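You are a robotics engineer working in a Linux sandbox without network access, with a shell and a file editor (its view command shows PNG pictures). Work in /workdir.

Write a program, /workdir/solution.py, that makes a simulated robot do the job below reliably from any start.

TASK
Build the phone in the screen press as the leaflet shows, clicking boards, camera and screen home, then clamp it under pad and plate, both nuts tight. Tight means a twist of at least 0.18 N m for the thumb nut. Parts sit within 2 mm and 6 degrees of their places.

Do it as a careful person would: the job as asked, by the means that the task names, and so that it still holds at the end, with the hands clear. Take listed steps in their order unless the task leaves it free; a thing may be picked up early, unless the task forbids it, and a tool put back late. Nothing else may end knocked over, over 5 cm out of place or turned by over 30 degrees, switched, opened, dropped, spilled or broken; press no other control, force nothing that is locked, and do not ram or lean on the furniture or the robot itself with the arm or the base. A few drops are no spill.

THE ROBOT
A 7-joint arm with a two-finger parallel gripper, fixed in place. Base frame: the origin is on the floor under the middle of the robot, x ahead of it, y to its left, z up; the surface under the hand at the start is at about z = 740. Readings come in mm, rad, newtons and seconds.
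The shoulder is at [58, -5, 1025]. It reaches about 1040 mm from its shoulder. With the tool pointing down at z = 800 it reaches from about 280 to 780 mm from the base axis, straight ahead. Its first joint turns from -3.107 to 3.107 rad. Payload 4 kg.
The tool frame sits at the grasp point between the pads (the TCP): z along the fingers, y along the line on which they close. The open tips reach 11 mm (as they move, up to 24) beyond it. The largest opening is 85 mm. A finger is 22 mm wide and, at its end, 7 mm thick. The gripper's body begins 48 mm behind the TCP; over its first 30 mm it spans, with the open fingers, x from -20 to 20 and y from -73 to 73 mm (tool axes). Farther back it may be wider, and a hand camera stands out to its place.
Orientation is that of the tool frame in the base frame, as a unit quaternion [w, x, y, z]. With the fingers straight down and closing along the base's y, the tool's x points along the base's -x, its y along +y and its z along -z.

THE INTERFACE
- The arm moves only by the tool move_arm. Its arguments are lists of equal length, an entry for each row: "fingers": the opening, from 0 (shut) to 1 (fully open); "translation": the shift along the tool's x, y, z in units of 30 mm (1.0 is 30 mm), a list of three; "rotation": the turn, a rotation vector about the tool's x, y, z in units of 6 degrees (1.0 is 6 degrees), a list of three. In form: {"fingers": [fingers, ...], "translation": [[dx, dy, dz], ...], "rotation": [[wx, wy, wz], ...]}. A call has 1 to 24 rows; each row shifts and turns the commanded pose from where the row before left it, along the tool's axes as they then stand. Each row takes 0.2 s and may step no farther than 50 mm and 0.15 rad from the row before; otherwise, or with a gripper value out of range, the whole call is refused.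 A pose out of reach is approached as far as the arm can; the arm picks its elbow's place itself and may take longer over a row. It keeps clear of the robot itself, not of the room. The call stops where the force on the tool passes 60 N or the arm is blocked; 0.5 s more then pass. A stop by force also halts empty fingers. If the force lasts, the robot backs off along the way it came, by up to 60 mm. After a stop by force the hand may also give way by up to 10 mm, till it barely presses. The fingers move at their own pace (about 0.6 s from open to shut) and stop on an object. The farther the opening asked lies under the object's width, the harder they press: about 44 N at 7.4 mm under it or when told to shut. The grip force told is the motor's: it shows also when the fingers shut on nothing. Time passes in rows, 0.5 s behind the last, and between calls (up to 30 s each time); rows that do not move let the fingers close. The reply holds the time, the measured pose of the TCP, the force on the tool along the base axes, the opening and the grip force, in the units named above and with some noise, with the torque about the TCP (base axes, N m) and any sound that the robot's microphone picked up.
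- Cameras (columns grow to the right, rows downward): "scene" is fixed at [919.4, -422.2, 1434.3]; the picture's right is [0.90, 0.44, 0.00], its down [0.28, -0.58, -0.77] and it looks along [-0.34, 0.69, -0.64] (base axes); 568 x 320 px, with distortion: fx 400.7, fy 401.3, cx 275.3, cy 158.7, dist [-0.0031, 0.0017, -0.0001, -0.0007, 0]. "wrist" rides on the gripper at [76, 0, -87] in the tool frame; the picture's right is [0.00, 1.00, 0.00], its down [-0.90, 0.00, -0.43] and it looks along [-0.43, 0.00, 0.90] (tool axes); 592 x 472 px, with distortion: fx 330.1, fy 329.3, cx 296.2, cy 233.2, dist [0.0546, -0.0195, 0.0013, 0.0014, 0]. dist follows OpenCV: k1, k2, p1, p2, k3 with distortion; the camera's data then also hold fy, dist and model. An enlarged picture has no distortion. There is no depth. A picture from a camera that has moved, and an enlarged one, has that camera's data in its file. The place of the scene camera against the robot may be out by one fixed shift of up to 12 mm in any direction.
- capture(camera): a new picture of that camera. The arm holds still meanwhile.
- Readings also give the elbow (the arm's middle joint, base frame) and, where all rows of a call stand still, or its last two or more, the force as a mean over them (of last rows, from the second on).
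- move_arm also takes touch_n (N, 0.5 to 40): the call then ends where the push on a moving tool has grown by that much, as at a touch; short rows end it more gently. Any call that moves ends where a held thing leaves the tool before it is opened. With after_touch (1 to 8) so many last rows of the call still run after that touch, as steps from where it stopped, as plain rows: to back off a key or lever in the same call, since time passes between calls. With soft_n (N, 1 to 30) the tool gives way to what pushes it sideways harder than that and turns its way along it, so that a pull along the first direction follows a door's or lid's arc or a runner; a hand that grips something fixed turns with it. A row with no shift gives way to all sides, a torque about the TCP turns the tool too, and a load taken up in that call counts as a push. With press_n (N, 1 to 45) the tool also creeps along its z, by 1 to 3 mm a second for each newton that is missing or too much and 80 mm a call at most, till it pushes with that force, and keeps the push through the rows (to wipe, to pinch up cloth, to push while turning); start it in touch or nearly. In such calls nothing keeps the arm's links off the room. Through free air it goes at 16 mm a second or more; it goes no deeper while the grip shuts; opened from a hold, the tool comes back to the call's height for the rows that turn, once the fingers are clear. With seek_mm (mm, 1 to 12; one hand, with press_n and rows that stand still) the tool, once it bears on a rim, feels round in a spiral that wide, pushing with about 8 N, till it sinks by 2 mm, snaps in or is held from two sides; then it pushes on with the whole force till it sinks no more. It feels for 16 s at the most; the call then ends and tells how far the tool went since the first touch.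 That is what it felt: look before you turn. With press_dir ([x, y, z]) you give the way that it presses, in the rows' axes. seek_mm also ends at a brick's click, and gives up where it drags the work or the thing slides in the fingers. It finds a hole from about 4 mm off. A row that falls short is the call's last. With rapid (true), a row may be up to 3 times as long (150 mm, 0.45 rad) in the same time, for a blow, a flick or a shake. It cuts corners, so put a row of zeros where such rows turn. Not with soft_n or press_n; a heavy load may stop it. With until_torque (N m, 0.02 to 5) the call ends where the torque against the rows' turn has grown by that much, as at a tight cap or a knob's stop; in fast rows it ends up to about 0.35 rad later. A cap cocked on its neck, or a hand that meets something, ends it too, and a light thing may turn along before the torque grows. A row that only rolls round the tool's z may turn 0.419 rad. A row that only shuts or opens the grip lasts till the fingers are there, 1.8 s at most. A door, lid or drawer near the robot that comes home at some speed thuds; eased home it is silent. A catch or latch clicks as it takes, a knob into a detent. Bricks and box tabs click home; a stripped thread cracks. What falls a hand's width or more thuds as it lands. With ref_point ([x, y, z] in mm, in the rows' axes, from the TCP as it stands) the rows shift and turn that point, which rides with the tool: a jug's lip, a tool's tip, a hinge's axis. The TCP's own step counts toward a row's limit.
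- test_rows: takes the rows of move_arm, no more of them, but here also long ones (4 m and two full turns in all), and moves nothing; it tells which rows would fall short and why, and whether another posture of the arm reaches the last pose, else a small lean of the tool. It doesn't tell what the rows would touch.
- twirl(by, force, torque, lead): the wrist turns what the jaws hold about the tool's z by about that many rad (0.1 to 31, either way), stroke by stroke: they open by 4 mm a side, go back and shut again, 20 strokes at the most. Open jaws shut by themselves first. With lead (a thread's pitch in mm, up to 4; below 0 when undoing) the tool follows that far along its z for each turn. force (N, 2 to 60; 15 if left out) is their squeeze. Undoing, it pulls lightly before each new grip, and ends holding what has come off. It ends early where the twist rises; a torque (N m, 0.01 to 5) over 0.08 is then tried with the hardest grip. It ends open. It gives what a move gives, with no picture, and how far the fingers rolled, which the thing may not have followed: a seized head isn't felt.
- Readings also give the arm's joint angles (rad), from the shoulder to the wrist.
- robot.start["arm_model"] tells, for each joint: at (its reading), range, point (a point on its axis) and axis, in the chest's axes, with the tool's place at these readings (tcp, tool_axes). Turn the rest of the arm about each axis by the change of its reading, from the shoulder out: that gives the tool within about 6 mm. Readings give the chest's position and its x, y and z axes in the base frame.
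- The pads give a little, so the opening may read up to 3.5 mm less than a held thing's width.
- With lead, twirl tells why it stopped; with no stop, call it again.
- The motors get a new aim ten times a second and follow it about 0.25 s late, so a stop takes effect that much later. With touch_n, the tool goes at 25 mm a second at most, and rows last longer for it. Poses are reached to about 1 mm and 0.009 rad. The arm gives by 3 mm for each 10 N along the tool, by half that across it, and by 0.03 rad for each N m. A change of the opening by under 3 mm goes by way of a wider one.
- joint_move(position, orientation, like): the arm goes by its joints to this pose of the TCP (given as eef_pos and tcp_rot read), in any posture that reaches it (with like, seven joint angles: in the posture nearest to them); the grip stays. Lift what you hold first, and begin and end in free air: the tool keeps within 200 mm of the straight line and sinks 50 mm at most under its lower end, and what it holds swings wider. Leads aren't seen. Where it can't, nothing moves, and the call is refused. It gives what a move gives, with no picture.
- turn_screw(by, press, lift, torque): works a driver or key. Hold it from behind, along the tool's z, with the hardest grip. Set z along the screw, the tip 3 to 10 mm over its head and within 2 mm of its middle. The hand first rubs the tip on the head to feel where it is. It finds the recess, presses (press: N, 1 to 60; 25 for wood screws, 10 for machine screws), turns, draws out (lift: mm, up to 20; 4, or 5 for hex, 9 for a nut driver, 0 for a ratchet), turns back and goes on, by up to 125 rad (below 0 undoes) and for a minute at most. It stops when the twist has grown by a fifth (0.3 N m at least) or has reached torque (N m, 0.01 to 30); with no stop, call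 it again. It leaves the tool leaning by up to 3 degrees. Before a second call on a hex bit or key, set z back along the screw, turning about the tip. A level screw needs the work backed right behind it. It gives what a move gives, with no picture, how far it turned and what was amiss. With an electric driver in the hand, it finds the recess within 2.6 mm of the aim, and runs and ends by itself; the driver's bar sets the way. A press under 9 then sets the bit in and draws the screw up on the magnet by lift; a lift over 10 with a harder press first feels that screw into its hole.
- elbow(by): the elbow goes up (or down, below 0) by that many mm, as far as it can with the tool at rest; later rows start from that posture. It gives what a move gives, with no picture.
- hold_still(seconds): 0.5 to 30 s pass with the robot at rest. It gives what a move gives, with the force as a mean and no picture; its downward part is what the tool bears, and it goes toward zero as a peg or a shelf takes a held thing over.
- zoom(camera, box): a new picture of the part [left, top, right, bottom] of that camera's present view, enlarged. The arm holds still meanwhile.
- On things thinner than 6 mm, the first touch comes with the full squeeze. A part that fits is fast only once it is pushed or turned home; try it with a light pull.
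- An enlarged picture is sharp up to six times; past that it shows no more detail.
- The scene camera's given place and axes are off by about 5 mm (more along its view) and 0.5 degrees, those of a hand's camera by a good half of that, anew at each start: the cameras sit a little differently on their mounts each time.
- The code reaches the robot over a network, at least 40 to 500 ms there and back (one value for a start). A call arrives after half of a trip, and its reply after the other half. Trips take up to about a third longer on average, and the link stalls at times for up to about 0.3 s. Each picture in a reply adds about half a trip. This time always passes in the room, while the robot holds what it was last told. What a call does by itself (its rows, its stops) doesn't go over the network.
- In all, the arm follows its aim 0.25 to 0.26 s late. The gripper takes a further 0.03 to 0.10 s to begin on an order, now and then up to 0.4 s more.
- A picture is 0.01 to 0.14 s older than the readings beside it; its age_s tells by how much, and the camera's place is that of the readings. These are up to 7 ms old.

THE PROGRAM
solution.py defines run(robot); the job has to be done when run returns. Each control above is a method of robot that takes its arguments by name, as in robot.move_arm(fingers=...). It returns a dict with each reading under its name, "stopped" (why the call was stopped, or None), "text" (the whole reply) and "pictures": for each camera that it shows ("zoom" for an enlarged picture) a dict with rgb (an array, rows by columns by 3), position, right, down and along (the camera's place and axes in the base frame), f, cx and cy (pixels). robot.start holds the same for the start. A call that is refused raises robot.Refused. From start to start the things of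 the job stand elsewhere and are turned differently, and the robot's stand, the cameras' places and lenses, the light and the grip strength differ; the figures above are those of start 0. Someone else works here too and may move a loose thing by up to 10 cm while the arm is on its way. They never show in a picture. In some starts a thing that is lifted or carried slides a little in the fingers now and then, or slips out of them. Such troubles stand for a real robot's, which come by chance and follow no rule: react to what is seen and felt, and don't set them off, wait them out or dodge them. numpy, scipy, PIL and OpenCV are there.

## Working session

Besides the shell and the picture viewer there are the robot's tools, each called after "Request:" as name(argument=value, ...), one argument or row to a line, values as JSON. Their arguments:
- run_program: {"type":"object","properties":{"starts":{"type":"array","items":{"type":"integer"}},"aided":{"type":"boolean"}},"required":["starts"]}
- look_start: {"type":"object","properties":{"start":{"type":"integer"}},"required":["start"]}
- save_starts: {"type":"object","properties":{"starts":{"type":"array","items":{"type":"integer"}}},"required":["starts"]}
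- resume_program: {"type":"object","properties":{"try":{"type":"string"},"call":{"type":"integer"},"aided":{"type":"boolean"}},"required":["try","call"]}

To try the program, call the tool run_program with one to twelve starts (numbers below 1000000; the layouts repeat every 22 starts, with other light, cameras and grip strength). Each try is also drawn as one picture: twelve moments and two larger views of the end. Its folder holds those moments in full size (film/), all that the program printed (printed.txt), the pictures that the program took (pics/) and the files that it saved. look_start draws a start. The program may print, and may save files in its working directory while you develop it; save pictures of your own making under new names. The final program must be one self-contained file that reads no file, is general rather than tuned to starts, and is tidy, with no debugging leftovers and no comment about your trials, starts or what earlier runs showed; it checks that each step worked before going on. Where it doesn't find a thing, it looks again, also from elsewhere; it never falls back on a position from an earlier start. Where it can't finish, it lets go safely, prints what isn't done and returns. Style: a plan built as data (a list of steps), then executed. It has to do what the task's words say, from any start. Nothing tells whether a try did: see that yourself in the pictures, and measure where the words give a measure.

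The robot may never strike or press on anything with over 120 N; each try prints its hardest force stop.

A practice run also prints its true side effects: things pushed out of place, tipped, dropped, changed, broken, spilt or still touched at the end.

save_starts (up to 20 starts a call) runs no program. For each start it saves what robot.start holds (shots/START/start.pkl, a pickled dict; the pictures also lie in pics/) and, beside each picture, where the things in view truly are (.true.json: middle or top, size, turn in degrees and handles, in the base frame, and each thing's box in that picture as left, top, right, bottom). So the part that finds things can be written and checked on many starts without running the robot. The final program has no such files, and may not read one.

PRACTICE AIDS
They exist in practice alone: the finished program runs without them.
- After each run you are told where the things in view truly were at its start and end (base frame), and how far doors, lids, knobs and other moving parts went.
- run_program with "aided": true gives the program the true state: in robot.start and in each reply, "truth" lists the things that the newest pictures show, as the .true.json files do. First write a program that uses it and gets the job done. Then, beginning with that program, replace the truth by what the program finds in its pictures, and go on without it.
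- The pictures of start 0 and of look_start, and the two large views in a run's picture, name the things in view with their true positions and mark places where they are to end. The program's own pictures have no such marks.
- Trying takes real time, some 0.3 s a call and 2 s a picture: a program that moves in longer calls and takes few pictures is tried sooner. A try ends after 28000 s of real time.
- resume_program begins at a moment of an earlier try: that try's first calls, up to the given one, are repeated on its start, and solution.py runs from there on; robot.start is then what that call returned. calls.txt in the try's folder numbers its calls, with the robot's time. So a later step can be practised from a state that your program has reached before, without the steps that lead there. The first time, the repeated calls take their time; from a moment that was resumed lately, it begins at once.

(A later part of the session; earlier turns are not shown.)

Request:
run_program(
  starts=[44,45,46,47,48,49,50,51,52,53],
  aided=true,
)

```text
start 44: the program ran to its end; ended at 720 s after 488 calls; force stops 0; side effects: none; picture: runs/023_start44/film.png
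truly, at the start (base frame, mm): phone housing middle [537.0, 453.0, 749.0], turned -45.0 degrees; card reader middle [721.0, 7.0, 756.0], turned -45.0 degrees; loudspeaker middle [707.0, 99.0, 756.0], turned -45.0 degrees; vibration motor middle [742.0, 64.0, 756.0], turned -45.0 degrees; phone battery middle [438.0, 437.0, 758.0], turned 47.0 degrees; foam pad middle [902.0, 181.0, 749.0], turned 26.0 degrees; pressure plate middle [555.0, 180.0, 757.0], turned -45.0 degrees; main board middle [494.0, 354.0, 758.0], turned 127.0 degrees; charging board middle [651.0, 78.0, 756.0], turned -45.0 degrees; selfie camera middle [686.0, 42.0, 756.0], turned -45.0 degrees; new screen middle [475.0, 390.0, 753.0], turned -45.0 degrees; thumb nut middle [693.0, -53.0, 752.0], turned 141.0 degrees; thumb nut middle [672.0, 373.0, 754.0], turned -174.0 degrees; blue job board middle [619.0, 244.0, 746.0], turned -45.0 degrees; screen press middle [647.0, 272.0, 773.0], turned -45.0 degrees
truly, at the end (base frame, mm): phone housing middle [647.0, 272.0, 769.0], turned -45.0 degrees; card reader middle [715.0, 23.0, 749.0], turned -77.0 degrees; loudspeaker middle [640.0, 241.0, 774.0], turned -118.0 degrees; vibration motor middle [702.0, 165.0, 749.0], turned 136.0 degrees; phone battery middle [615.0, 321.0, 793.0], turned 51.0 degrees; foam pad middle [903.0, 181.0, 749.0], turned 26.0 degrees; pressure plate middle [555.0, 180.0, 757.0], turned -45.0 degrees; main board middle [607.0, 280.0, 774.0], turned 17.0 degrees; selfie camera middle [710.0, 182.0, 749.0], turned 126.0 degrees; new screen middle [647.0, 275.0, 779.0], turned -48.0 degrees; thumb nut middle [693.0, -53.0, 752.0], turned 141.0 degrees; thumb nut middle [672.0, 373.0, 754.0], turned -174.0 degrees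; screen press middle [647.0, 272.0, 773.0], turned -45.0 degrees; blue job board middle [619.0, 244.0, 746.0], turned -45.0 degrees; screen leaflet middle [801.0, 499.0, 873.0], turned -42.0 degrees
0.06 0.06 0.15]
    ! let go in row 8 of 18 z 84
   the arm was stopped on its way: dropped on purpose
  truth dropped card reader (array([ 224., -128.,    3.]), -77.0, 180)
== seat (speaker) t=517 calls=354 pics=113
  look speaker q 0.87 err [ 0.2 -0.4 -0.6] yaw -0 tilt 0/0
       level q 0.87 dz 0.04 tilt 0.12 err [ 0.2 -0.4 -0.6] yaw -0 tilt 0/0
  aside speaker to [152.75   6.16  16.43] yaw -60.0 tilt 93.0
  pick speaker q 0.36 moved [-0.22 -0.04  0.  ] skew 0.0 slant 50.0 cost 0.54
   closed 16.1 26.6 [ 0.88 -0.   -0.27] [-0.03  0.15  0.22]
  rolled True t=554 calls=376 pics=116
  truth rolled speaker (array([160., -47.,   3.]), 76.0, 180)
  back q 0.93 err [ 0.2 -0.6 -1. ] yaw 1 tilt 3/180 guess [0.08 1.06]
       level q 0.75 dz 0.41 tilt 2.86 err [ 0.1 -0.5 -0.6] yaw 0 tilt 0/180
  pick speaker q 0.9 moved [-0.73 -0.28 -0.  ] skew 0.0 slant 0.0 cost 0.0
   closed 16.3 27.3 [0.3  0.   0.33] [ 0.09 -0.16  0.21]
    ! let go in row 27 of 39 z 61
   the arm was stopped on its way: dropped on purpose
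  truth dropped speaker (array([ 17., -27.,  28.]), -118.0, 175)
== seat (charging board) t=609 calls=412 pics=129
  look charging board q 0.62 err [-0.1 -0.6 -0.5] yaw 0 tilt 1/0
       level q 0.58 dz -0.1 tilt 1.38 err [-0.  -0.5 -0.6] yaw 0 tilt 0/0
  pick charging board q 0.46 moved [-0.77  0.42 -0.  ] skew 0.0 slant 0.0 cost 0.0
   closed 21.9 24.5 [ 0.49 -0.   -0.21] [ 0.07 -0.04 -0.04]
    ! let go in row 10 of 13 z 60
   the arm was stopped on its way: dropped on purpose
  truth dropped charging board (array([-51.,   3.,  29.]), -48.0, 24)
== seat (motor) t=647 calls=438 pics=137
  look motor q 0.88 err [ 0.7 -0.6 -0.2] yaw -0 tilt 2/0
       level q 0.8 dz -0.38 tilt 1.67 err [ 0.6 -0.6 -0.6] yaw -0 tilt 0/0
  pick motor q 0.78 moved [ 0.06  0.16 -0.  ] skew 0.0 slant 0.0 cost 0.0
   closed 12.6 26.3 [ 0.32 -0.   -0.19] [-0.2   0.01  0.29]
    ! let go in row 8 of 15 z 73
   the arm was stopped on its way: dropped on purpose
  truth dropped motor (array([114., -37.,   3.]), 136.0, 180)
== seat (screen) t=682 calls=463 pics=145
  look screen q 0.74 err [ 0.1 -0.  -0.3] yaw 0 tilt 1/0
       level q 0.71 dz 0.62 tilt 1.31 err [0.4 0.4 0.3] yaw -0 tilt 0/0
  pick screen q 0.72 moved [-0.3 -0.1 -0. ] skew 0.0 slant 0.0 cost 0.0
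   closed 60.1 25.5 [ 0.05 -0.    0.08] [0.02 0.   0.55]
    ! let go in row 13 of 15 z 55
   the arm was stopped on its way: dropped on purpose
  truth dropped screen (array([-2.,  2., 33.]), -48.0, 5)
t=719 calls=488 pics=153

start 45: the program ran to its end; ended at 657 s after 455 calls; force stops 0; side effects: none; picture: runs/023_start45/film.png
truly, at the start (base frame, mm): phone housing middle [248.0, 372.0, 749.0], turned -119.0 degrees; card reader middle [651.0, 7.0, 756.0], turned -45.0 degrees; loudspeaker middle [636.0, 99.0, 756.0], turned -45.0 degrees; vibration motor middle [672.0, 64.0, 756.0], turned -45.0 degrees; phone battery middle [386.0, 383.0, 758.0], turned 82.0 degrees; foam pad middle [841.0, 84.0, 749.0], turned -72.0 degrees; pressure plate middle [484.0, 180.0, 757.0], turned -45.0 degrees; main board middle [366.0, 505.0, 748.0], turned 7.0 degrees; charging board middle [580.0, 78.0, 756.0], turned -45.0 degrees; selfie camera middle [615.0, 42.0, 756.0], turned -45.0 degrees; new screen middle [404.0, 390.0, 753.0], turned -45.0 degrees; thumb nut middle [523.0, 14.0, 748.0], turned 129.0 degrees; thumb nut middle [466.0, 76.0, 748.0], turned 127.0 degrees; screen press middle [576.0, 272.0, 773.0], turned -45.0 degrees; blue job board middle [548.0, 244.0, 746.0], turned -45.0 degrees; screen leaflet middle [795.0, 438.0, 873.0], turned -59.0 degrees
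truly, at the end (base frame, mm): phone housing middle [576.0, 273.0, 769.0], turned -45.0 degrees; card reader middle [687.0, 95.0, 749.0], turned 141.0 degrees; loudspeaker middle [569.0, 190.0, 749.0], turned -46.0 degrees; phone battery middle [551.0, 290.0, 775.0], turned -32.0 degrees; foam pad middle [841.0, 84.0, 749.0], turned -72.0 degrees; pressure plate middle [484.0, 180.0, 757.0], turned -45.0 degrees; main board middle [399.0, 507.0, 749.0], turned 46.0 degrees; charging board middle [577.0, 106.0, 749.0], turned -43.0 degrees; selfie camera middle [644.0, 290.0, 754.0], turned 35.0 degrees; new screen middle [405.0, 390.0, 753.0], turned -45.0 degrees; thumb nut middle [523.0, 14.0, 748.0], turned 129.0 degrees; thumb nut middle [466.0, 76.0, 748.0], turned 127.0 degrees; screen press middle [576.0, 272.0, 773.0], turned -45.0 degrees; blue job board middle [548.0, 244.0, 746.0], turned -45.0 degrees; screen leaflet middle [795.0, 438.0, 873.0], turned -59.0 degrees
ed [-0.38  0.31 -0.  ] skew 0.0 slant 50.0 cost 3.03
   closed 14.0 20.5 [ 0.16  0.   -0.47] [ 0.39 -0.07  0.  ]
  rolled True t=434 calls=299 pics=86
  truth rolled card reader (array([271., -98.,   3.]), 105.0, 180)
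  back q 0.87 err [-0.  -1.  -1.3] yaw -0 tilt 4/180 guess [0.45 1.63]
       level q 0.71 dz 0.86 tilt 3.78 err [ 0.5 -0.8 -0.4] yaw 1 tilt 0/180
  pick card reader q 0.88 moved [ 0.17 -0.15  0.  ] skew 0.0 slant 0.0 cost 0.0
   closed 16.7 20.9 [-0.26 -0.    0.07] [-0.27 -0.07  0.03]
    ! let go in row 8 of 17 z 84
   the arm was stopped on its way: dropped on purpose
  truth dropped card reader (array([203., -47.,   3.]), 141.0, 0)
== seat (motor) t=482 calls=333 pics=99
  look motor q 0.88 err [-0.3 -1.2 -0.1] yaw 0 tilt 1/0
       level q 0.84 dz -0.33 tilt 0.6 err [-0.3 -1.3 -0.4] yaw 0 tilt 0/0
  aside motor to [143.84  21.25  16.43] yaw -30.0 tilt 93.0
  pick motor q 0.75 moved [-0.11  0.25  0.  ] skew 0.0 slant 50.0 cost 0.54
   closed 12.3 19.3 [-0.04  0.   -0.28] [-0.1  -0.11  0.02]
  rolled True t=518 calls=355 pics=102
  truth rolled motor (array([156., -28.,   3.]), 106.0, 180)
  back q 0.92 err [ 0.1 -0.9 -0.8] yaw 1 tilt 1/180 guess [0.05 1.62]
       level q 0.86 dz 0.39 tilt 1.0 err [ 0.2 -0.7 -0.4] yaw 1 tilt 0/180
  pick motor q 0.8 moved [-0.12 -0.12  0.  ] skew 0.0 slant 0.0 cost 0.0
   closed 12.4 20.1 [ 0.31 -0.   -0.27] [ 0.02 -0.12 -0.09]
    ! let go in row 11 of 15 z 84
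   the arm was stopped on its way: dropped on purpose
  truth dropped motor (array([-23.,  13.,  25.]), 131.0, 180)
== seat (speaker) t=574 calls=392 pics=115
  look speaker q 0.85 err [ 0.3 -0.8  0.1] yaw 0 tilt 1/0
       level q 0.81 dz -0.49 tilt 0.67 err [ 0.2 -0.9 -0.4] yaw 0 tilt 0/0
  pick speaker q 0.75 moved [ 0.19 -0.14  0.  ] skew 0.0 slant 0.0 cost 0.0
   closed 19.3 21.0 [-0.5  -0.   -0.18] [-0.02  0.17  0.23]
    ! let go in row 8 of 10 z 55
   the arm was stopped on its way: dropped on purpose
  truth dropped speaker (array([ 52., -63.,   3.]), -46.0, 180)
== seat (battery) t=620 calls=431 pics=123
  look battery q 0.7 err [-0.1 -0.4  0.1] yaw 0 tilt 0/0
       level q 0.68 dz 0.22 tilt 0.19 err [-0.  -0.4  0.4] yaw 0 tilt 0/0
  pick battery q 0.79 moved [ 0.39  0.17 -0.  ] skew 0.0 slant 0.0 cost 0.0
   closed 59.6 17.7 [ 0.58  0.   -0.1 ] [-0.11  0.1   0.09]
    ! let go in row 22 of 27 z 79
   the arm was stopped on its way: dropped on purpose
  truth dropped battery (array([-31.,  -5.,  29.]), -32.0, 3)
t=657 calls=455 pics=131

start 46: the program ran to its end; ended at 459 s after 354 calls; force stops 0; side effects: none; picture: runs/023_start46/film.png
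truly, at the start (base frame, mm): phone housing middle [467.0, 453.0, 749.0], turned -45.0 degrees; card reader middle [651.0, 7.0, 756.0], turned -45.0 degrees; loudspeaker middle [636.0, 99.0, 756.0], turned -45.0 degrees; vibration motor middle [672.0, 64.0, 756.0], turned -45.0 degrees; phone battery middle [392.0, 468.0, 756.0], turned -115.0 degrees; foam pad middle [854.0, 124.0, 750.0], turned 1.0 degrees; pressure plate middle [484.0, 180.0, 757.0], turned -45.0 degrees; main board middle [447.0, 358.0, 758.0], turned -164.0 degrees; charging board middle [580.0, 78.0, 756.0], turned -45.0 degrees; selfie camera middle [615.0, 42.0, 756.0], turned -45.0 degrees; new screen middle [404.0, 390.0, 753.0], turned -45.0 degrees; thumb nut middle [598.0, 7.0, 754.0], turned -149.0 degrees; thumb nut middle [678.0, 320.0, 752.0], turned -14.0 degrees; blue job board middle [548.0, 244.0, 746.0], turned -45.0 degrees; screen press middle [576.0, 272.0, 773.0], turned -45.0 degrees
truly, at the end (base frame, mm): phone housing middle [577.0, 272.0, 769.0], turned -45.0 degrees; card reader middle [612.0, 265.0, 772.0], turned -39.0 degrees; loudspeaker middle [528.0, 293.0, 771.0], turned -44.0 degrees; vibration motor middle [568.0, 300.0, 771.0], turned -45.0 degrees; phone battery middle [631.0, 229.0, 793.0], turned -32.0 degrees; foam pad middle [854.0, 124.0, 750.0], turned 1.0 degrees; pressure plate middle [484.0, 180.0, 757.0], turned -45.0 degrees; main board middle [502.0, 316.0, 771.0], turned -122.0 degrees; charging board middle [569.0, 152.0, 749.0], turned -43.0 degrees; selfie camera middle [615.0, 218.0, 773.0], turned 66.0 degrees; new screen middle [404.0, 390.0, 753.0], turned -45.0 degrees; thumb nut middle [598.0, 7.0, 754.0], turned -149.0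 degrees; thumb nut middle [678.0, 320.0, 751.0], turned -14.0 degrees; screen press middle [576.0, 272.0, 773.0], turned -45.0 degrees; blue job board middle [548.0, 244.0, 746.0], turned -45.0 degrees; screen leaflet middle [725.0, 508.0, 873.0], turned -45.0 degrees
.03 -0.13 -0.03]
    ! let go in row 14 of 17 z 70
   the arm was stopped on its way: dropped on purpose
  truth dropped card reader (array([30., 19., 26.]), -39.0, 9)
== seat (charging board) t=288 calls=223 pics=74
  look charging board q 0.63 err [ 0.7  0.2 -0.2] yaw 0 tilt 2/0
       level q 0.6 dz -0.19 tilt 1.79 err [ 0.7  0.1 -0.4] yaw 0 tilt 0/0
  pick charging board q 0.79 moved [ 0.04 -0.13 -0.  ] skew 0.0 slant 0.0 cost 1.34
   closed 22.1 22.4 [-0.68 -0.   -0.02] [ 0.   -0.26  0.06]
    ! let go in row 6 of 13 z 58
   the arm was stopped on its way: dropped on purpose
  truth dropped charging board (array([ 79., -91.,   3.]), -43.0, 0)
== seat (speaker) t=320 calls=247 pics=82
  look speaker q 0.81 err [ 1.   0.  -0.3] yaw 0 tilt 0/0
       level q 0.81 dz -0.08 tilt 0.27 err [ 1.   0.  -0.4] yaw 0 tilt 0/0
  pick speaker q 0.79 moved [-0.18  0.25  0.  ] skew 0.0 slant 0.0 cost 1.34
   closed 16.6 23.7 [0.66 0.   0.14] [0.51 0.02 0.72]
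    ! let go in row 10 of 13 z 58
   the arm was stopped on its way: dropped on purpose
  truth dropped speaker (array([-49., -20.,  25.]), -45.0, 0)
== seat (camera) t=355 calls=274 pics=90
  look camera q 0.87 err [ 0.7  0.5 -0.5] yaw -0 tilt 2/0
       level q 0.85 dz 0.12 tilt 1.74 err [ 0.7  0.5 -0.4] yaw 0 tilt 0/0
  pick camera q 0.91 moved [ 0.16 -0.22  0.  ] skew 0.0 slant 0.0 cost 1.59
   closed 14.0 25.1 [-0.61  0.   -0.21] [ 0.03 -0.07  0.01]
    ! let go in row 28 of 34 z 84
   the arm was stopped on its way: dropped on purpose
  truth dropped camera (array([ 65., -12.,  27.]), 66.0, 167)
== seat (motor) t=396 calls=304 pics=98
  look motor q 0.89 err [ 0.3 -0.4 -0.2] yaw 0 tilt 1/0
       level q 0.85 dz -0.24 tilt 1.01 err [ 0.2 -0.4 -0.4] yaw 0 tilt 0/0
  pick motor q 0.8 moved [-0.09 -0.14 -0.  ] skew 0.0 slant 0.0 cost 0.0
   closed 19.5 24.7 [-0.29  0.    0.  ] [0.38 0.22 0.34]
    ! let go in row 12 of 15 z 73
   the arm was stopped on its way: dropped on purpose
  truth dropped motor (array([-25.,  12.,  25.]), -45.0, 0)
== seat (battery) t=426 calls=330 pics=106
  look battery q 0.84 err [ 0.1 -0.2 -0.1] yaw -0 tilt 0/0
       level q 0.75 dz -0.31 tilt 0.38 err [ 0.1 -0.3 -0.4] yaw -0 tilt 0/0
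  pick battery q 0.95 moved [0.02 0.22 0.  ] skew 0.0 slant 0.0 cost 0.0
   closed 54.8 22.9 [0.23 0.   0.18] [-0.11 -0.49  0.03]
    ! let go in row 9 of 14 z 80
   the arm was stopped on its way: dropped on purpose
  truth dropped battery (array([69.,  7., 47.]), -32.0, 36)
t=459 calls=354 pics=114

start 47: the program ran to its end; ended at 689 s after 480 calls; force stops 0; side effects: none; picture: runs/023_start47/film.png
truly, at the start (base frame, mm): phone housing middle [467.0, 453.0, 749.0], turned -45.0 degrees; card reader middle [651.0, 7.0, 756.0], turned -45.0 degrees; loudspeaker middle [636.0, 99.0, 756.0], turned -45.0 degrees; vibration motor middle [672.0, 64.0, 756.0], turned -45.0 degrees; phone battery middle [407.0, 428.0, 758.0], turned 169.0 degrees; foam pad middle [747.0, 184.0, 750.0], turned 111.0 degrees; pressure plate middle [484.0, 180.0, 757.0], turned -45.0 degrees; charging board middle [580.0, 78.0, 756.0], turned -45.0 degrees; selfie camera middle [615.0, 42.0, 756.0], turned -45.0 degrees; new screen middle [404.0, 390.0, 753.0], turned -45.0 degrees; thumb nut middle [414.0, 128.0, 748.0], turned -112.0 degrees; thumb nut middle [612.0, -63.0, 748.0], turned -162.0 degrees
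truly, at the end (base frame, mm): phone housing middle [577.0, 272.0, 769.0], turned -45.0 degrees; card reader middle [626.0, 251.0, 772.0], turned -38.0 degrees; loudspeaker middle [589.0, 179.0, 749.0], turned -46.0 degrees; vibration motor middle [627.0, 165.0, 749.0], turned -45.0 degrees; phone battery middle [606.0, 234.0, 776.0], turned -110.0 degrees; foam pad middle [747.0, 184.0, 750.0], turned 111.0 degrees; pressure plate middle [484.0, 180.0, 757.0], turned -45.0 degrees; main board middle [279.0, 269.0, 743.0], turned 152.0 degrees; charging board middle [543.0, 308.0, 771.0], turned 136.0 degrees; selfie camera middle [604.0, 220.0, 780.0], turned -121.0 degrees; new screen middle [404.0, 390.0, 753.0], turned -45.0 degrees; thumb nut middle [414.0, 128.0, 748.0], turned -112.0 degrees; thumb nut middle [612.0, -63.0, 748.0], turned -162.0 degrees; screen press middle [576.0, 272.0, 773.0], turned -45.0 degrees; blue job board middle [548.0, 244.0, 746.0], turned -45.0 degrees; screen leaflet middle [759.0, 475.0, 873.0], turned -59.0 degrees
0.  ] skew 0.0 slant 50.0 cost 3.63
   closed 13.8 16.9 [ 0.69 -0.    0.28] [ 0.16 -0.12 -0.03]
  rolled True t=458 calls=317 pics=85
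  truth rolled camera (array([272., -97.,   3.]), 105.0, 180)
  back q 0.92 err [ 0.3  1.  -0.2] yaw -0 tilt 7/180 guess [-0.69  0.18]
       level q 0.79 dz -0.2 tilt 6.95 err [ 0.4  0.9 -0.4] yaw 1 tilt 0/180
  pick camera q 0.98 moved [ 0.03 -0.21  0.  ] skew 0.0 slant 0.0 cost 0.0
   closed 16.3 20.6 [-0.03 -0.   -0.37] [-0.13 -0.03  0.08]
    ! let go in row 10 of 16 z 84
   the arm was stopped on its way: dropped on purpose
  truth dropped camera (array([132., -23.,   8.]), 124.0, 180)
== seat (card reader) t=510 calls=353 pics=98
  look card reader q 0.87 err [-0.   0.8 -0.1] yaw -0 tilt 2/0
       level q 0.82 dz -0.32 tilt 2.0 err [ 0.   0.8 -0.4] yaw -0 tilt 0/0
  aside card reader to [259.84 -50.75  17.68] yaw -30.0 tilt 93.0
  pick card reader q 0.84 moved [ 0.07  0.03 -0.  ] skew 0.0 slant 50.0 cost 3.03
   closed 14.0 17.1 [-0.33  0.   -0.08] [-0.04 -0.16 -0.27]
  rolled True t=551 calls=378 pics=101
  truth rolled card reader (array([272., -95.,   3.]), 103.0, 180)
  back q 0.84 err [-0.   0.6 -1.8] yaw 0 tilt 3/180 guess [-0.57 -0.4 ]
       level q 0.65 dz 1.35 tilt 3.17 err [ 0.6  0.9 -0.4] yaw 1 tilt 0/180
  pick card reader q 0.93 moved [-0.01 -0.43  0.  ] skew 0.0 slant 0.0 cost 0.0
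   closed 16.7 15.8 [ 0.29 -0.    0.04] [0.04 0.12 0.1 ]
    ! let go in row 14 of 17 z 71
   the arm was stopped on its way: dropped on purpose
  truth dropped card reader (array([50., 19., 26.]), -38.0, 10)
== seat (motor) t=604 calls=415 pics=114
  look motor q 0.88 err [ 0.1  0.3 -0.5] yaw -0 tilt 3/0
       level q 0.88 dz 0.11 tilt 2.55 err [ 0.2  0.3 -0.4] yaw -0 tilt 0/0
  pick motor q 0.77 moved [ 0.01  0.2  -0.  ] skew 0.0 slant 0.0 cost 2.1
   closed 19.3 17.9 [ 0.39 -0.    0.2 ] [ 0.17  0.08 -0.03]
    ! let go in row 9 of 17 z 82
   the arm was stopped on its way: dropped on purpose
  truth dropped motor (array([108., -42.,   5.]), -46.0, 18)
== seat (battery) t=640 calls=446 pics=122
  look battery q 0.94 err [ 0.5  1.1 -0.6] yaw 0 tilt 0/0
       level q 0.92 dz 0.21 tilt 0.2 err [ 0.5  1.2 -0.4] yaw 0 tilt 0/0
  pick battery q 0.8 moved [-0.28 -0.3   0.  ] skew 0.0 slant 0.0 cost 0.0
   closed 54.5 16.3 [-0.1  -0.   -0.12] [0.01 0.06 0.09]
    ! let go in row 22 of 34 z 80
   the arm was stopped on its way: dropped on purpose
  truth dropped battery (array([48., -7., 30.]), -110.0, 6)
t=689 calls=480 pics=130

start 48: the program ran to its end; ended at 674 s after 489 calls; force stops 0; side effects: none; picture: runs/023_start48/film.png
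truly, at the start (base frame, mm): phone housing middle [467.0, 523.0, 749.0], turned -45.0 degrees; card reader middle [651.0, 78.0, 756.0], turned -45.0 degrees; loudspeaker middle [636.0, 170.0, 756.0], turned -45.0 degrees; vibration motor middle [672.0, 134.0, 756.0], turned -45.0 degrees; phone battery middle [351.0, 329.0, 751.0], turned -15.0 degrees; foam pad middle [849.0, 203.0, 750.0], turned -123.0 degrees; pressure plate middle [484.0, 251.0, 757.0], turned -45.0 degrees; main board middle [210.0, 491.0, 743.0], turned -43.0 degrees; charging board middle [580.0, 148.0, 756.0], turned -45.0 degrees; selfie camera middle [615.0, 113.0, 756.0], turned -45.0 degrees; new screen middle [404.0, 461.0, 753.0], turned -45.0 degrees; thumb nut middle [651.0, 215.0, 754.0], turned -88.0 degrees; thumb nut middle [780.0, 293.0, 751.0], turned -167.0 degrees
truly, at the end (base frame, mm): phone housing middle [577.0, 343.0, 769.0], turned -45.0 degrees; card reader middle [669.0, 174.0, 749.0], turned 115.0 degrees; loudspeaker middle [623.0, 234.0, 749.0], turned -116.0 degrees; phone battery middle [351.0, 328.0, 751.0], turned -15.0 degrees; foam pad middle [849.0, 203.0, 750.0], turned -123.0 degrees; pressure plate middle [484.0, 251.0, 757.0], turned -45.0 degrees; charging board middle [567.0, 228.0, 749.0], turned -42.0 degrees; selfie camera middle [666.0, 198.0, 749.0], turned 115.0 degrees; new screen middle [555.0, 360.0, 788.0], turned -43.0 degrees; thumb nut middle [651.0, 215.0, 754.0], turned -88.0 degrees; thumb nut middle [780.0, 295.0, 751.0], turned -169.0 degrees; screen press middle [576.0, 343.0, 773.0], turned -45.0 degrees; blue job board middle [548.0, 315.0, 746.0], turned -45.0 degrees; screen leaflet middle [683.0, 577.0, 873.0],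 turned -39.0 degrees
] skew 0.0 slant 50.0 cost 3.03
   closed 14.1 15.7 [-0.1   0.    0.22] [0.15 0.09 0.  ]
  rolled True t=482 calls=347 pics=98
  truth rolled card reader (array([268., -97.,   3.]), 104.0, 180)
  back q 0.85 err [ 0.7  1.1 -1. ] yaw 0 tilt 2/180 guess [-0.99  0.32]
       level q 0.77 dz 0.47 tilt 2.1 err [ 0.8  1.  -0.5] yaw 1 tilt 0/180
  pick card reader q 0.76 moved [-0.3  -0.53  0.  ] skew 0.0 slant 0.0 cost 0.0
   closed 13.7 16.7 [-0.11 -0.   -0.09] [0.2  0.04 0.44]
    ! let go in row 9 of 17 z 84
   the arm was stopped on its way: dropped on purpose
  truth dropped card reader (array([185., -55.,   3.]), 115.0, 180)
== seat (camera) t=530 calls=381 pics=111
  look camera q 0.87 err [ 0.8  0.4 -1. ] yaw -0 tilt 2/0
       level q 0.8 dz 0.44 tilt 1.91 err [ 0.9  0.5 -0.5] yaw 0 tilt 0/0
  aside camera to [255.84 -50.75  17.98] yaw -30.0 tilt 93.0
  pick camera q 0.6 moved [-0.08 -0.   -0.  ] skew 0.0 slant 50.0 cost 3.63
   closed 13.9 17.2 [-0.14  0.   -0.6 ] [ 0.02 -0.4   0.07]
  rolled True t=563 calls=403 pics=114
  truth rolled camera (array([269., -98.,   3.]), 105.0, 180)
  back q 0.85 err [ 1.   0.7 -0.1] yaw 0 tilt 7/180 guess [-1.76  1.94]
       level q 0.88 dz -0.46 tilt 7.07 err [ 1.   0.6 -0.5] yaw 0 tilt 0/180
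  pick camera q 0.95 moved [ 0.1  -0.27  0.  ] skew 0.0 slant 0.0 cost 0.0
   closed 16.3 14.9 [-0.49  0.   -0.27] [ 0.14 -0.21 -0.08]
    ! let go in row 7 of 16 z 84
   the arm was stopped on its way: dropped on purpose
  truth dropped camera (array([166., -40.,   3.]), 115.0, 180)
== seat (charging board) t=606 calls=438 pics=127
  look charging board q 0.69 err [ 0.9 -0.1 -0.4] yaw 0 tilt 1/0
       level q 0.69 dz -0.13 tilt 1.07 err [ 0.8 -0.1 -0.5] yaw 0 tilt 0/0
  pick charging board q 0.45 moved [-0.47  0.07 -0.  ] skew 0.0 slant 0.0 cost 0.0
   closed 21.9 13.7 [ 0.27  0.   -0.35] [0.07 0.01 0.24]
    ! let go in row 6 of 13 z 59
   the arm was stopped on its way: dropped on purpose
  truth dropped charging board (array([ 74., -89.,   3.]), -42.0, 0)
== seat (screen) t=638 calls=462 pics=135
  look screen q 0.62 err [0.4 0.6 0.2] yaw -0 tilt 1/0
       level q 0.56 dz 0.23 tilt 1.04 err [0.6 0.8 0.4] yaw -0 tilt 0/0
  pick screen q 0.65 moved [-0.5  -0.37 -0.  ] skew 0.0 slant 0.0 cost 0.0
   closed 59.9 15.3 [0.19 0.   0.13] [-0.03  0.14 -0.07]
    ! let go in row 11 of 15 z 78
   the arm was stopped on its way: dropped on purpose
  truth dropped screen (array([-27.,  -4.,  42.]), -43.0, 13)
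t=674 calls=489 pics=143

start 49: the program ran to its end; ended at 634 s after 463 calls; force stops 0; side effects: none; picture: runs/023_start49/film.png
truly, at the start (base frame, mm): phone housing middle [254.0, 563.0, 746.0], turned 40.0 degrees; card reader middle [651.0, 149.0, 756.0], turned -45.0 degrees; loudspeaker middle [636.0, 240.0, 756.0], turned -45.0 degrees; vibration motor middle [672.0, 205.0, 756.0], turned -45.0 degrees; phone battery middle [425.0, 549.0, 758.0], turned -61.0 degrees; foam pad middle [813.0, 204.0, 749.0], turned -141.0 degrees; pressure plate middle [484.0, 322.0, 757.0], turned -45.0 degrees; main board middle [685.0, 309.0, 749.0], turned -53.0 degrees; charging board middle [580.0, 219.0, 756.0], turned -45.0 degrees; selfie camera middle [615.0, 184.0, 756.0], turned -45.0 degrees; new screen middle [404.0, 532.0, 753.0], turned -45.0 degrees; thumb nut middle [853.0, 345.0, 748.0], turned -103.0 degrees; thumb nut middle [717.0, 346.0, 754.0], turned 46.0 degrees
truly, at the end (base frame, mm): phone housing middle [576.0, 413.0, 769.0], turned -45.0 degrees; card reader middle [689.0, 235.0, 749.0], turned 138.0 degrees; loudspeaker middle [638.0, 298.0, 749.0], turned 110.0 degrees; vibration motor middle [702.0, 158.0, 749.0], turned 105.0 degrees; phone battery middle [425.0, 549.0, 758.0], turned -61.0 degrees; foam pad middle [813.0, 204.0, 749.0], turned -140.0 degrees; pressure plate middle [484.0, 322.0, 757.0], turned -45.0 degrees; main board middle [615.0, 370.0, 774.0], turned -50.0 degrees; charging board middle [607.0, 272.0, 749.0], turned -33.0 degrees; selfie camera middle [657.0, 421.0, 749.0], turned -90.0 degrees; new screen middle [404.0, 532.0, 753.0], turned -45.0 degrees; thumb nut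 middle [853.0, 345.0, 748.0], turned -103.0 degrees; thumb nut middle [717.0, 346.0, 754.0], turned 46.0 degrees; screen press middle [576.0, 414.0, 773.0], turned -45.0 degrees; blue job board middle [548.0, 385.0, 746.0], turned -45.0 degrees; screen leaflet middle [711.0, 635.0, 873.0], turned -43.0 degrees
5] yaw 0 tilt 0/0
  aside motor to [255.84 -42.75  16.43] yaw -30.0 tilt 93.0
  pick motor q 0.73 moved [-0.26  0.3  -0.  ] skew 0.0 slant 50.0 cost 0.54
   closed 12.2 19.7 [-0.11  0.    0.77] [-0.29  0.91  1.38]
  rolled True t=541 calls=407 pics=107
  truth rolled motor (array([269., -91.,   3.]), 105.0, 180)
  back q 0.89 err [-0.8 -1.  -0.8] yaw -1 tilt 5/180 guess [0.67 1.63]
       level q 0.76 dz 0.26 tilt 5.49 err [-0.6 -0.6 -0.5] yaw 0 tilt 0/180
    ! 424 out of reach, approached as far as the arm can: row 4 (row 4: joint 5, 7 at its end (1 is at the shoulder); short by 12.0 mm and 0.07 rad)
seat (motor): the arm was stopped on its way: out of reach
    ! 429 out of reach, approached as far as the arm can: row 3 (row 3: joint 5, 7 at its end (1 is at the shoulder); short by 24.0 mm and 0.017 rad)
looking at the press: the arm was stopped on its way: out of reach
== seat (camera) t=572 calls=429 pics=115
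  look camera q 0.9 err [-0.3 -1.1 -0.6] yaw -0 tilt 1/0
       level q 0.9 dz 0.12 tilt 1.45 err [-0.3 -1.1 -0.5] yaw 0 tilt 0/0
  pick camera q 0.85 moved [0.5  0.45 0.  ] skew 0.0 slant 0.0 cost 0.0
   closed 14.4 19.4 [-0.34 -0.   -0.24] [-0.07 -0.03 -0.18]
    ! let go in row 12 of 15 z 70
   the arm was stopped on its way: dropped on purpose
  truth dropped camera (array([52., 63.,  3.]), -90.0, 0)
    ! 449 out of reach, approached as far as the arm can: row 4 (row 4: joint 5, 7 at its end (1 is at the shoulder); short by 20.0 mm and 0.017 rad)
the arm was stopped on its way: out of reach
    ! 450 out of reach, approached as far as the arm can: row 2 (row 2: joint 5, 7 at its end (1 is at the shoulder); short by 14.0 mm and 0.122 rad)
the arm was stopped on its way: out of reach
== seat (screen) t=602 calls=450 pics=120
  look screen q 0.71 err [-0.1 -0.9  0.2] yaw 0 tilt 1/0
       level q 0.67 dz 0.2 tilt 0.98 err [ 0.2 -0.8  0.4] yaw -0 tilt 0/0
seat (screen): 
"solution.py", line 2260, in one
    grip,place,lack=job.direct_way(step) or (next(g for g in flat_grips(thing.model,(3.4,)) if hands.can_pick(thing,g,bench.relief(thing))),job.places(step)[0],0)
                                             ~~~~^^^^^^^^^^^^^^^^^^^^^^^^^^^^^^^^^^^^^^^^^^^^^^^^^^^^^^^^^^^^^^^^^^^^^^^^^^^^^^^^^^^^^^^^^^
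StopIteration

    ! 460 out of reach, approached as far as the arm can: row 1 (row 1: joint 5, 7 at its end (1 is at the shoulder); short by 3.0 mm and 0.122 rad)
  review press q 0.67 [-0.09 -0.14  0.   -0.    0.   -0.  ]
t=633 calls=463 pics=124

start 50: the program ran to its end; ended at 723 s after 465 calls; force stops 0; side effects: none; picture: runs/023_start50/film.png
truly, at the start (base frame, mm): phone housing middle [502.0, 559.0, 749.0], turned -45.0 degrees; card reader middle [686.0, 113.0, 756.0], turned -45.0 degrees; loudspeaker middle [672.0, 205.0, 756.0], turned -45.0 degrees; vibration motor middle [707.0, 170.0, 756.0], turned -45.0 degrees; phone battery middle [356.0, 349.0, 746.0], turned 109.0 degrees; foam pad middle [854.0, 256.0, 750.0], turned -137.0 degrees; pressure plate middle [520.0, 286.0, 757.0], turned -45.0 degrees; main board middle [490.0, 612.0, 754.0], turned -74.0 degrees; charging board middle [615.0, 184.0, 756.0], turned -45.0 degrees; selfie camera middle [651.0, 148.0, 756.0], turned -45.0 degrees; new screen middle [440.0, 496.0, 753.0], turned -45.0 degrees; thumb nut middle [709.0, 17.0, 752.0], turned -166.0 degrees; thumb nut middle [672.0, 455.0, 754.0], turned 1.0 degrees; blue job board middle [583.0, 350.0, 746.0], turned -45.0 degrees; screen press middle [612.0, 378.0, 773.0], turned -45.0 degrees
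truly, at the end (base frame, mm): phone housing middle [611.0, 378.0, 769.0], turned -45.0 degrees; card reader middle [703.0, 192.0, 749.0], turned 92.0 degrees; loudspeaker middle [670.0, 270.0, 749.0], turned 111.0 degrees; vibration motor middle [588.0, 431.0, 773.0], turned 133.0 degrees; phone battery middle [492.0, 368.0, 759.0], turned -141.0 degrees; foam pad middle [854.0, 256.0, 750.0], turned -137.0 degrees; pressure plate middle [520.0, 286.0, 757.0], turned -45.0 degrees; main board middle [636.0, 341.0, 773.0], turned -48.0 degrees; charging board middle [592.0, 313.0, 749.0], turned -43.0 degrees; selfie camera middle [654.0, 217.0, 749.0], turned -45.0 degrees; new screen middle [440.0, 496.0, 753.0], turned -45.0 degrees; thumb nut middle [709.0, 17.0, 752.0], turned -166.0 degrees; thumb nut middle [672.0, 455.0, 754.0], turned 1.0 degrees; blue job board middle [583.0, 350.0, 746.0], turned -45.0 degrees; screen press middle [612.0, 378.0, 773.0], turned -45.0 degrees; screen leaflet middle [776.0, 551.0, 873.0], turned -45.0 degrees
0.12  0.17]
    ! let go in row 13 of 15 z 57
   the arm was stopped on its way: dropped on purpose
  truth dropped motor (array([-54.,  20.,  27.]), 133.0, 177)
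== seat (charging board) t=505 calls=318 pics=94
  look charging board q 0.68 err [ 0.8 -0.7 -0.9] yaw -0 tilt 1/0
       level q 0.63 dz 0.46 tilt 1.36 err [ 0.7 -0.5 -0.4] yaw -0 tilt 0/0
  pick charging board q 0.68 moved [-0.07 -0.07  0.  ] skew 0.0 slant 0.0 cost 0.0
   closed 19.8 14.6 [-0.43  0.   -1.2 ] [ 0.24  0.32 -0.03]
    ! let go in row 9 of 14 z 73
   the arm was stopped on its way: dropped on purpose
  truth dropped charging board (array([ 32., -60.,   3.]), -43.0, 0)
== seat (speaker) t=540 calls=343 pics=102
  look speaker q 0.83 err [ 0.2 -0.4 -0.2] yaw 0 tilt 0/0
       level q 0.85 dz -0.22 tilt 0.18 err [ 0.1 -0.4 -0.4] yaw 0 tilt 0/0
  aside speaker to [131.84   5.25  16.43] yaw -30.0 tilt 93.0
  pick speaker q 0.53 moved [-0.08  0.22  0.  ] skew 0.0 slant 50.0 cost 0.54
   closed 16.4 14.9 [0.   0.   0.58] [-0.03 -0.03 -0.13]
  rolled True t=586 calls=372 pics=105
  truth rolled speaker (array([144., -41.,   3.]), 103.0, 180)
  back q 0.95 err [ 0.3 -1.  -0.9] yaw 0 tilt 1/180 guess [-0.19  0.7 ]
       level q 0.76 dz 0.48 tilt 0.98 err [ 0.4 -0.9 -0.4] yaw 0 tilt 0/180
  pick speaker q 0.83 moved [-0.33 -0.32 -0.  ] skew 0.0 slant 0.0 cost 0.0
   closed 16.4 14.5 [ 0.06  0.   -0.47] [0.01 0.   0.03]
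    ! let go in row 6 of 13 z 59
   the arm was stopped on its way: dropped on purpose
  truth dropped speaker (array([117., -36.,   3.]), 111.0, 180)
== seat (camera) t=639 calls=407 pics=118
  look camera q 0.87 err [ 0.1  0.1 -0.1] yaw -0 tilt 1/0
       level q 0.83 dz -0.33 tilt 1.46 err [ 0.1  0.  -0.4] yaw 0 tilt 0/0
  pick camera q 0.83 moved [ 0.03 -0.08  0.  ] skew 0.0 slant 0.0 cost 1.87
   closed 16.7 14.0 [0.04 0.   0.32] [ 0.1  -0.03  0.09]
    ! let go in row 8 of 15 z 85
   the arm was stopped on its way: dropped on purpose
  truth dropped camera (array([143., -84.,   3.]), -45.0, 0)
== seat (battery) t=680 calls=438 pics=126
  look battery q 0.89 err [-0.  -0.   0.4] yaw -0 tilt 6/6
       level q 0.39 dz 2.17 tilt 6.03 err [ 0.4 -0.3  2.6] yaw 1 tilt 0/6
  pick battery q 0.9 moved [-0.06  0.09  0.  ] skew 0.0 slant 6.03 cost 0.0
   closed 54.7 14.3 [-0.23 -0.    0.24] [0.12 0.1  0.05]
    ! let go in row 20 of 35 z 55
   the arm was stopped on its way: dropped on purpose
  truth dropped battery (array([-78., -92.,  13.]), -141.0, 19)
t=722 calls=465 pics=134

start 51: the program ran to its end; ended at 722 s after 502 calls; force stops 0; side effects: none; picture: runs/023_start51/film.png
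truly, at the start (base frame, mm): phone housing middle [396.0, 594.0, 749.0], turned -45.0 degrees; card reader middle [580.0, 148.0, 756.0], turned -45.0 degrees; loudspeaker middle [566.0, 240.0, 756.0], turned -45.0 degrees; vibration motor middle [601.0, 205.0, 756.0], turned -45.0 degrees; phone battery middle [374.0, 262.0, 746.0], turned 48.0 degrees; foam pad middle [562.0, 64.0, 744.0], turned 138.0 degrees; pressure plate middle [414.0, 322.0, 757.0], turned -45.0 degrees; main board middle [447.0, 580.0, 754.0], turned 22.0 degrees; charging board middle [509.0, 219.0, 756.0], turned -45.0 degrees; selfie camera middle [544.0, 184.0, 756.0], turned -45.0 degrees; new screen middle [334.0, 532.0, 753.0], turned -45.0 degrees; thumb nut middle [564.0, 494.0, 754.0], turned 113.0 degrees; thumb nut middle [707.0, 142.0, 748.0], turned -94.0 degrees
truly, at the end (base frame, mm): phone housing middle [505.0, 413.0, 769.0], turned -45.0 degrees; card reader middle [547.0, 406.0, 773.0], turned 22.0 degrees; loudspeaker middle [532.0, 299.0, 749.0], turned -41.0 degrees; vibration motor middle [487.0, 462.0, 772.0], turned -44.0 degrees; phone battery middle [374.0, 262.0, 746.0], turned 48.0 degrees; foam pad middle [562.0, 64.0, 744.0], turned 138.0 degrees; pressure plate middle [414.0, 322.0, 757.0], turned -45.0 degrees; main board middle [614.0, 336.0, 749.0], turned -42.0 degrees; charging board middle [478.0, 376.0, 769.0], turned -44.0 degrees; selfie camera middle [536.0, 300.0, 759.0], turned -137.0 degrees; new screen middle [421.0, 467.0, 784.0], turned -60.0 degrees; thumb nut middle [564.0, 494.0, 754.0], turned 113.0 degrees; thumb nut middle [707.0, 142.0, 748.0], turned -94.0 degrees; screen press middle [506.0, 414.0, 773.0], turned -45.0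 degrees; blue job board middle [477.0, 385.0, 746.0], turned -45.0 degrees; screen leaflet middle [673.0, 633.0, 873.0], turned -57.0 degrees
  0.1 ]
    ! let go in row 10 of 14 z 73
   the arm was stopped on its way: dropped on purpose
  truth dropped charging board (array([  7., -45.,  23.]), -44.0, 0)
== seat (speaker) t=527 calls=371 pics=140
  look speaker q 0.91 err [-0.6 -0.5 -0. ] yaw -0 tilt 0/0
       level q 0.85 dz -0.43 tilt 0.24 err [-0.7 -0.6 -0.5] yaw -0 tilt 0/0
  pick speaker q 0.78 moved [-0.13  0.26 -0.  ] skew 0.0 slant 0.0 cost 0.0
   closed 19.6 16.0 [ 0.63 -0.   -0.14] [ 0.   -0.17 -0.05]
    ! let go in row 6 of 10 z 55
   the arm was stopped on its way: dropped on purpose
  truth dropped speaker (array([ 99., -61.,   3.]), -41.0, 0)
== seat (card reader) t=559 calls=395 pics=148
  look card reader q 0.8 err [-0.5 -0.3  0.4] yaw -0 tilt 2/0
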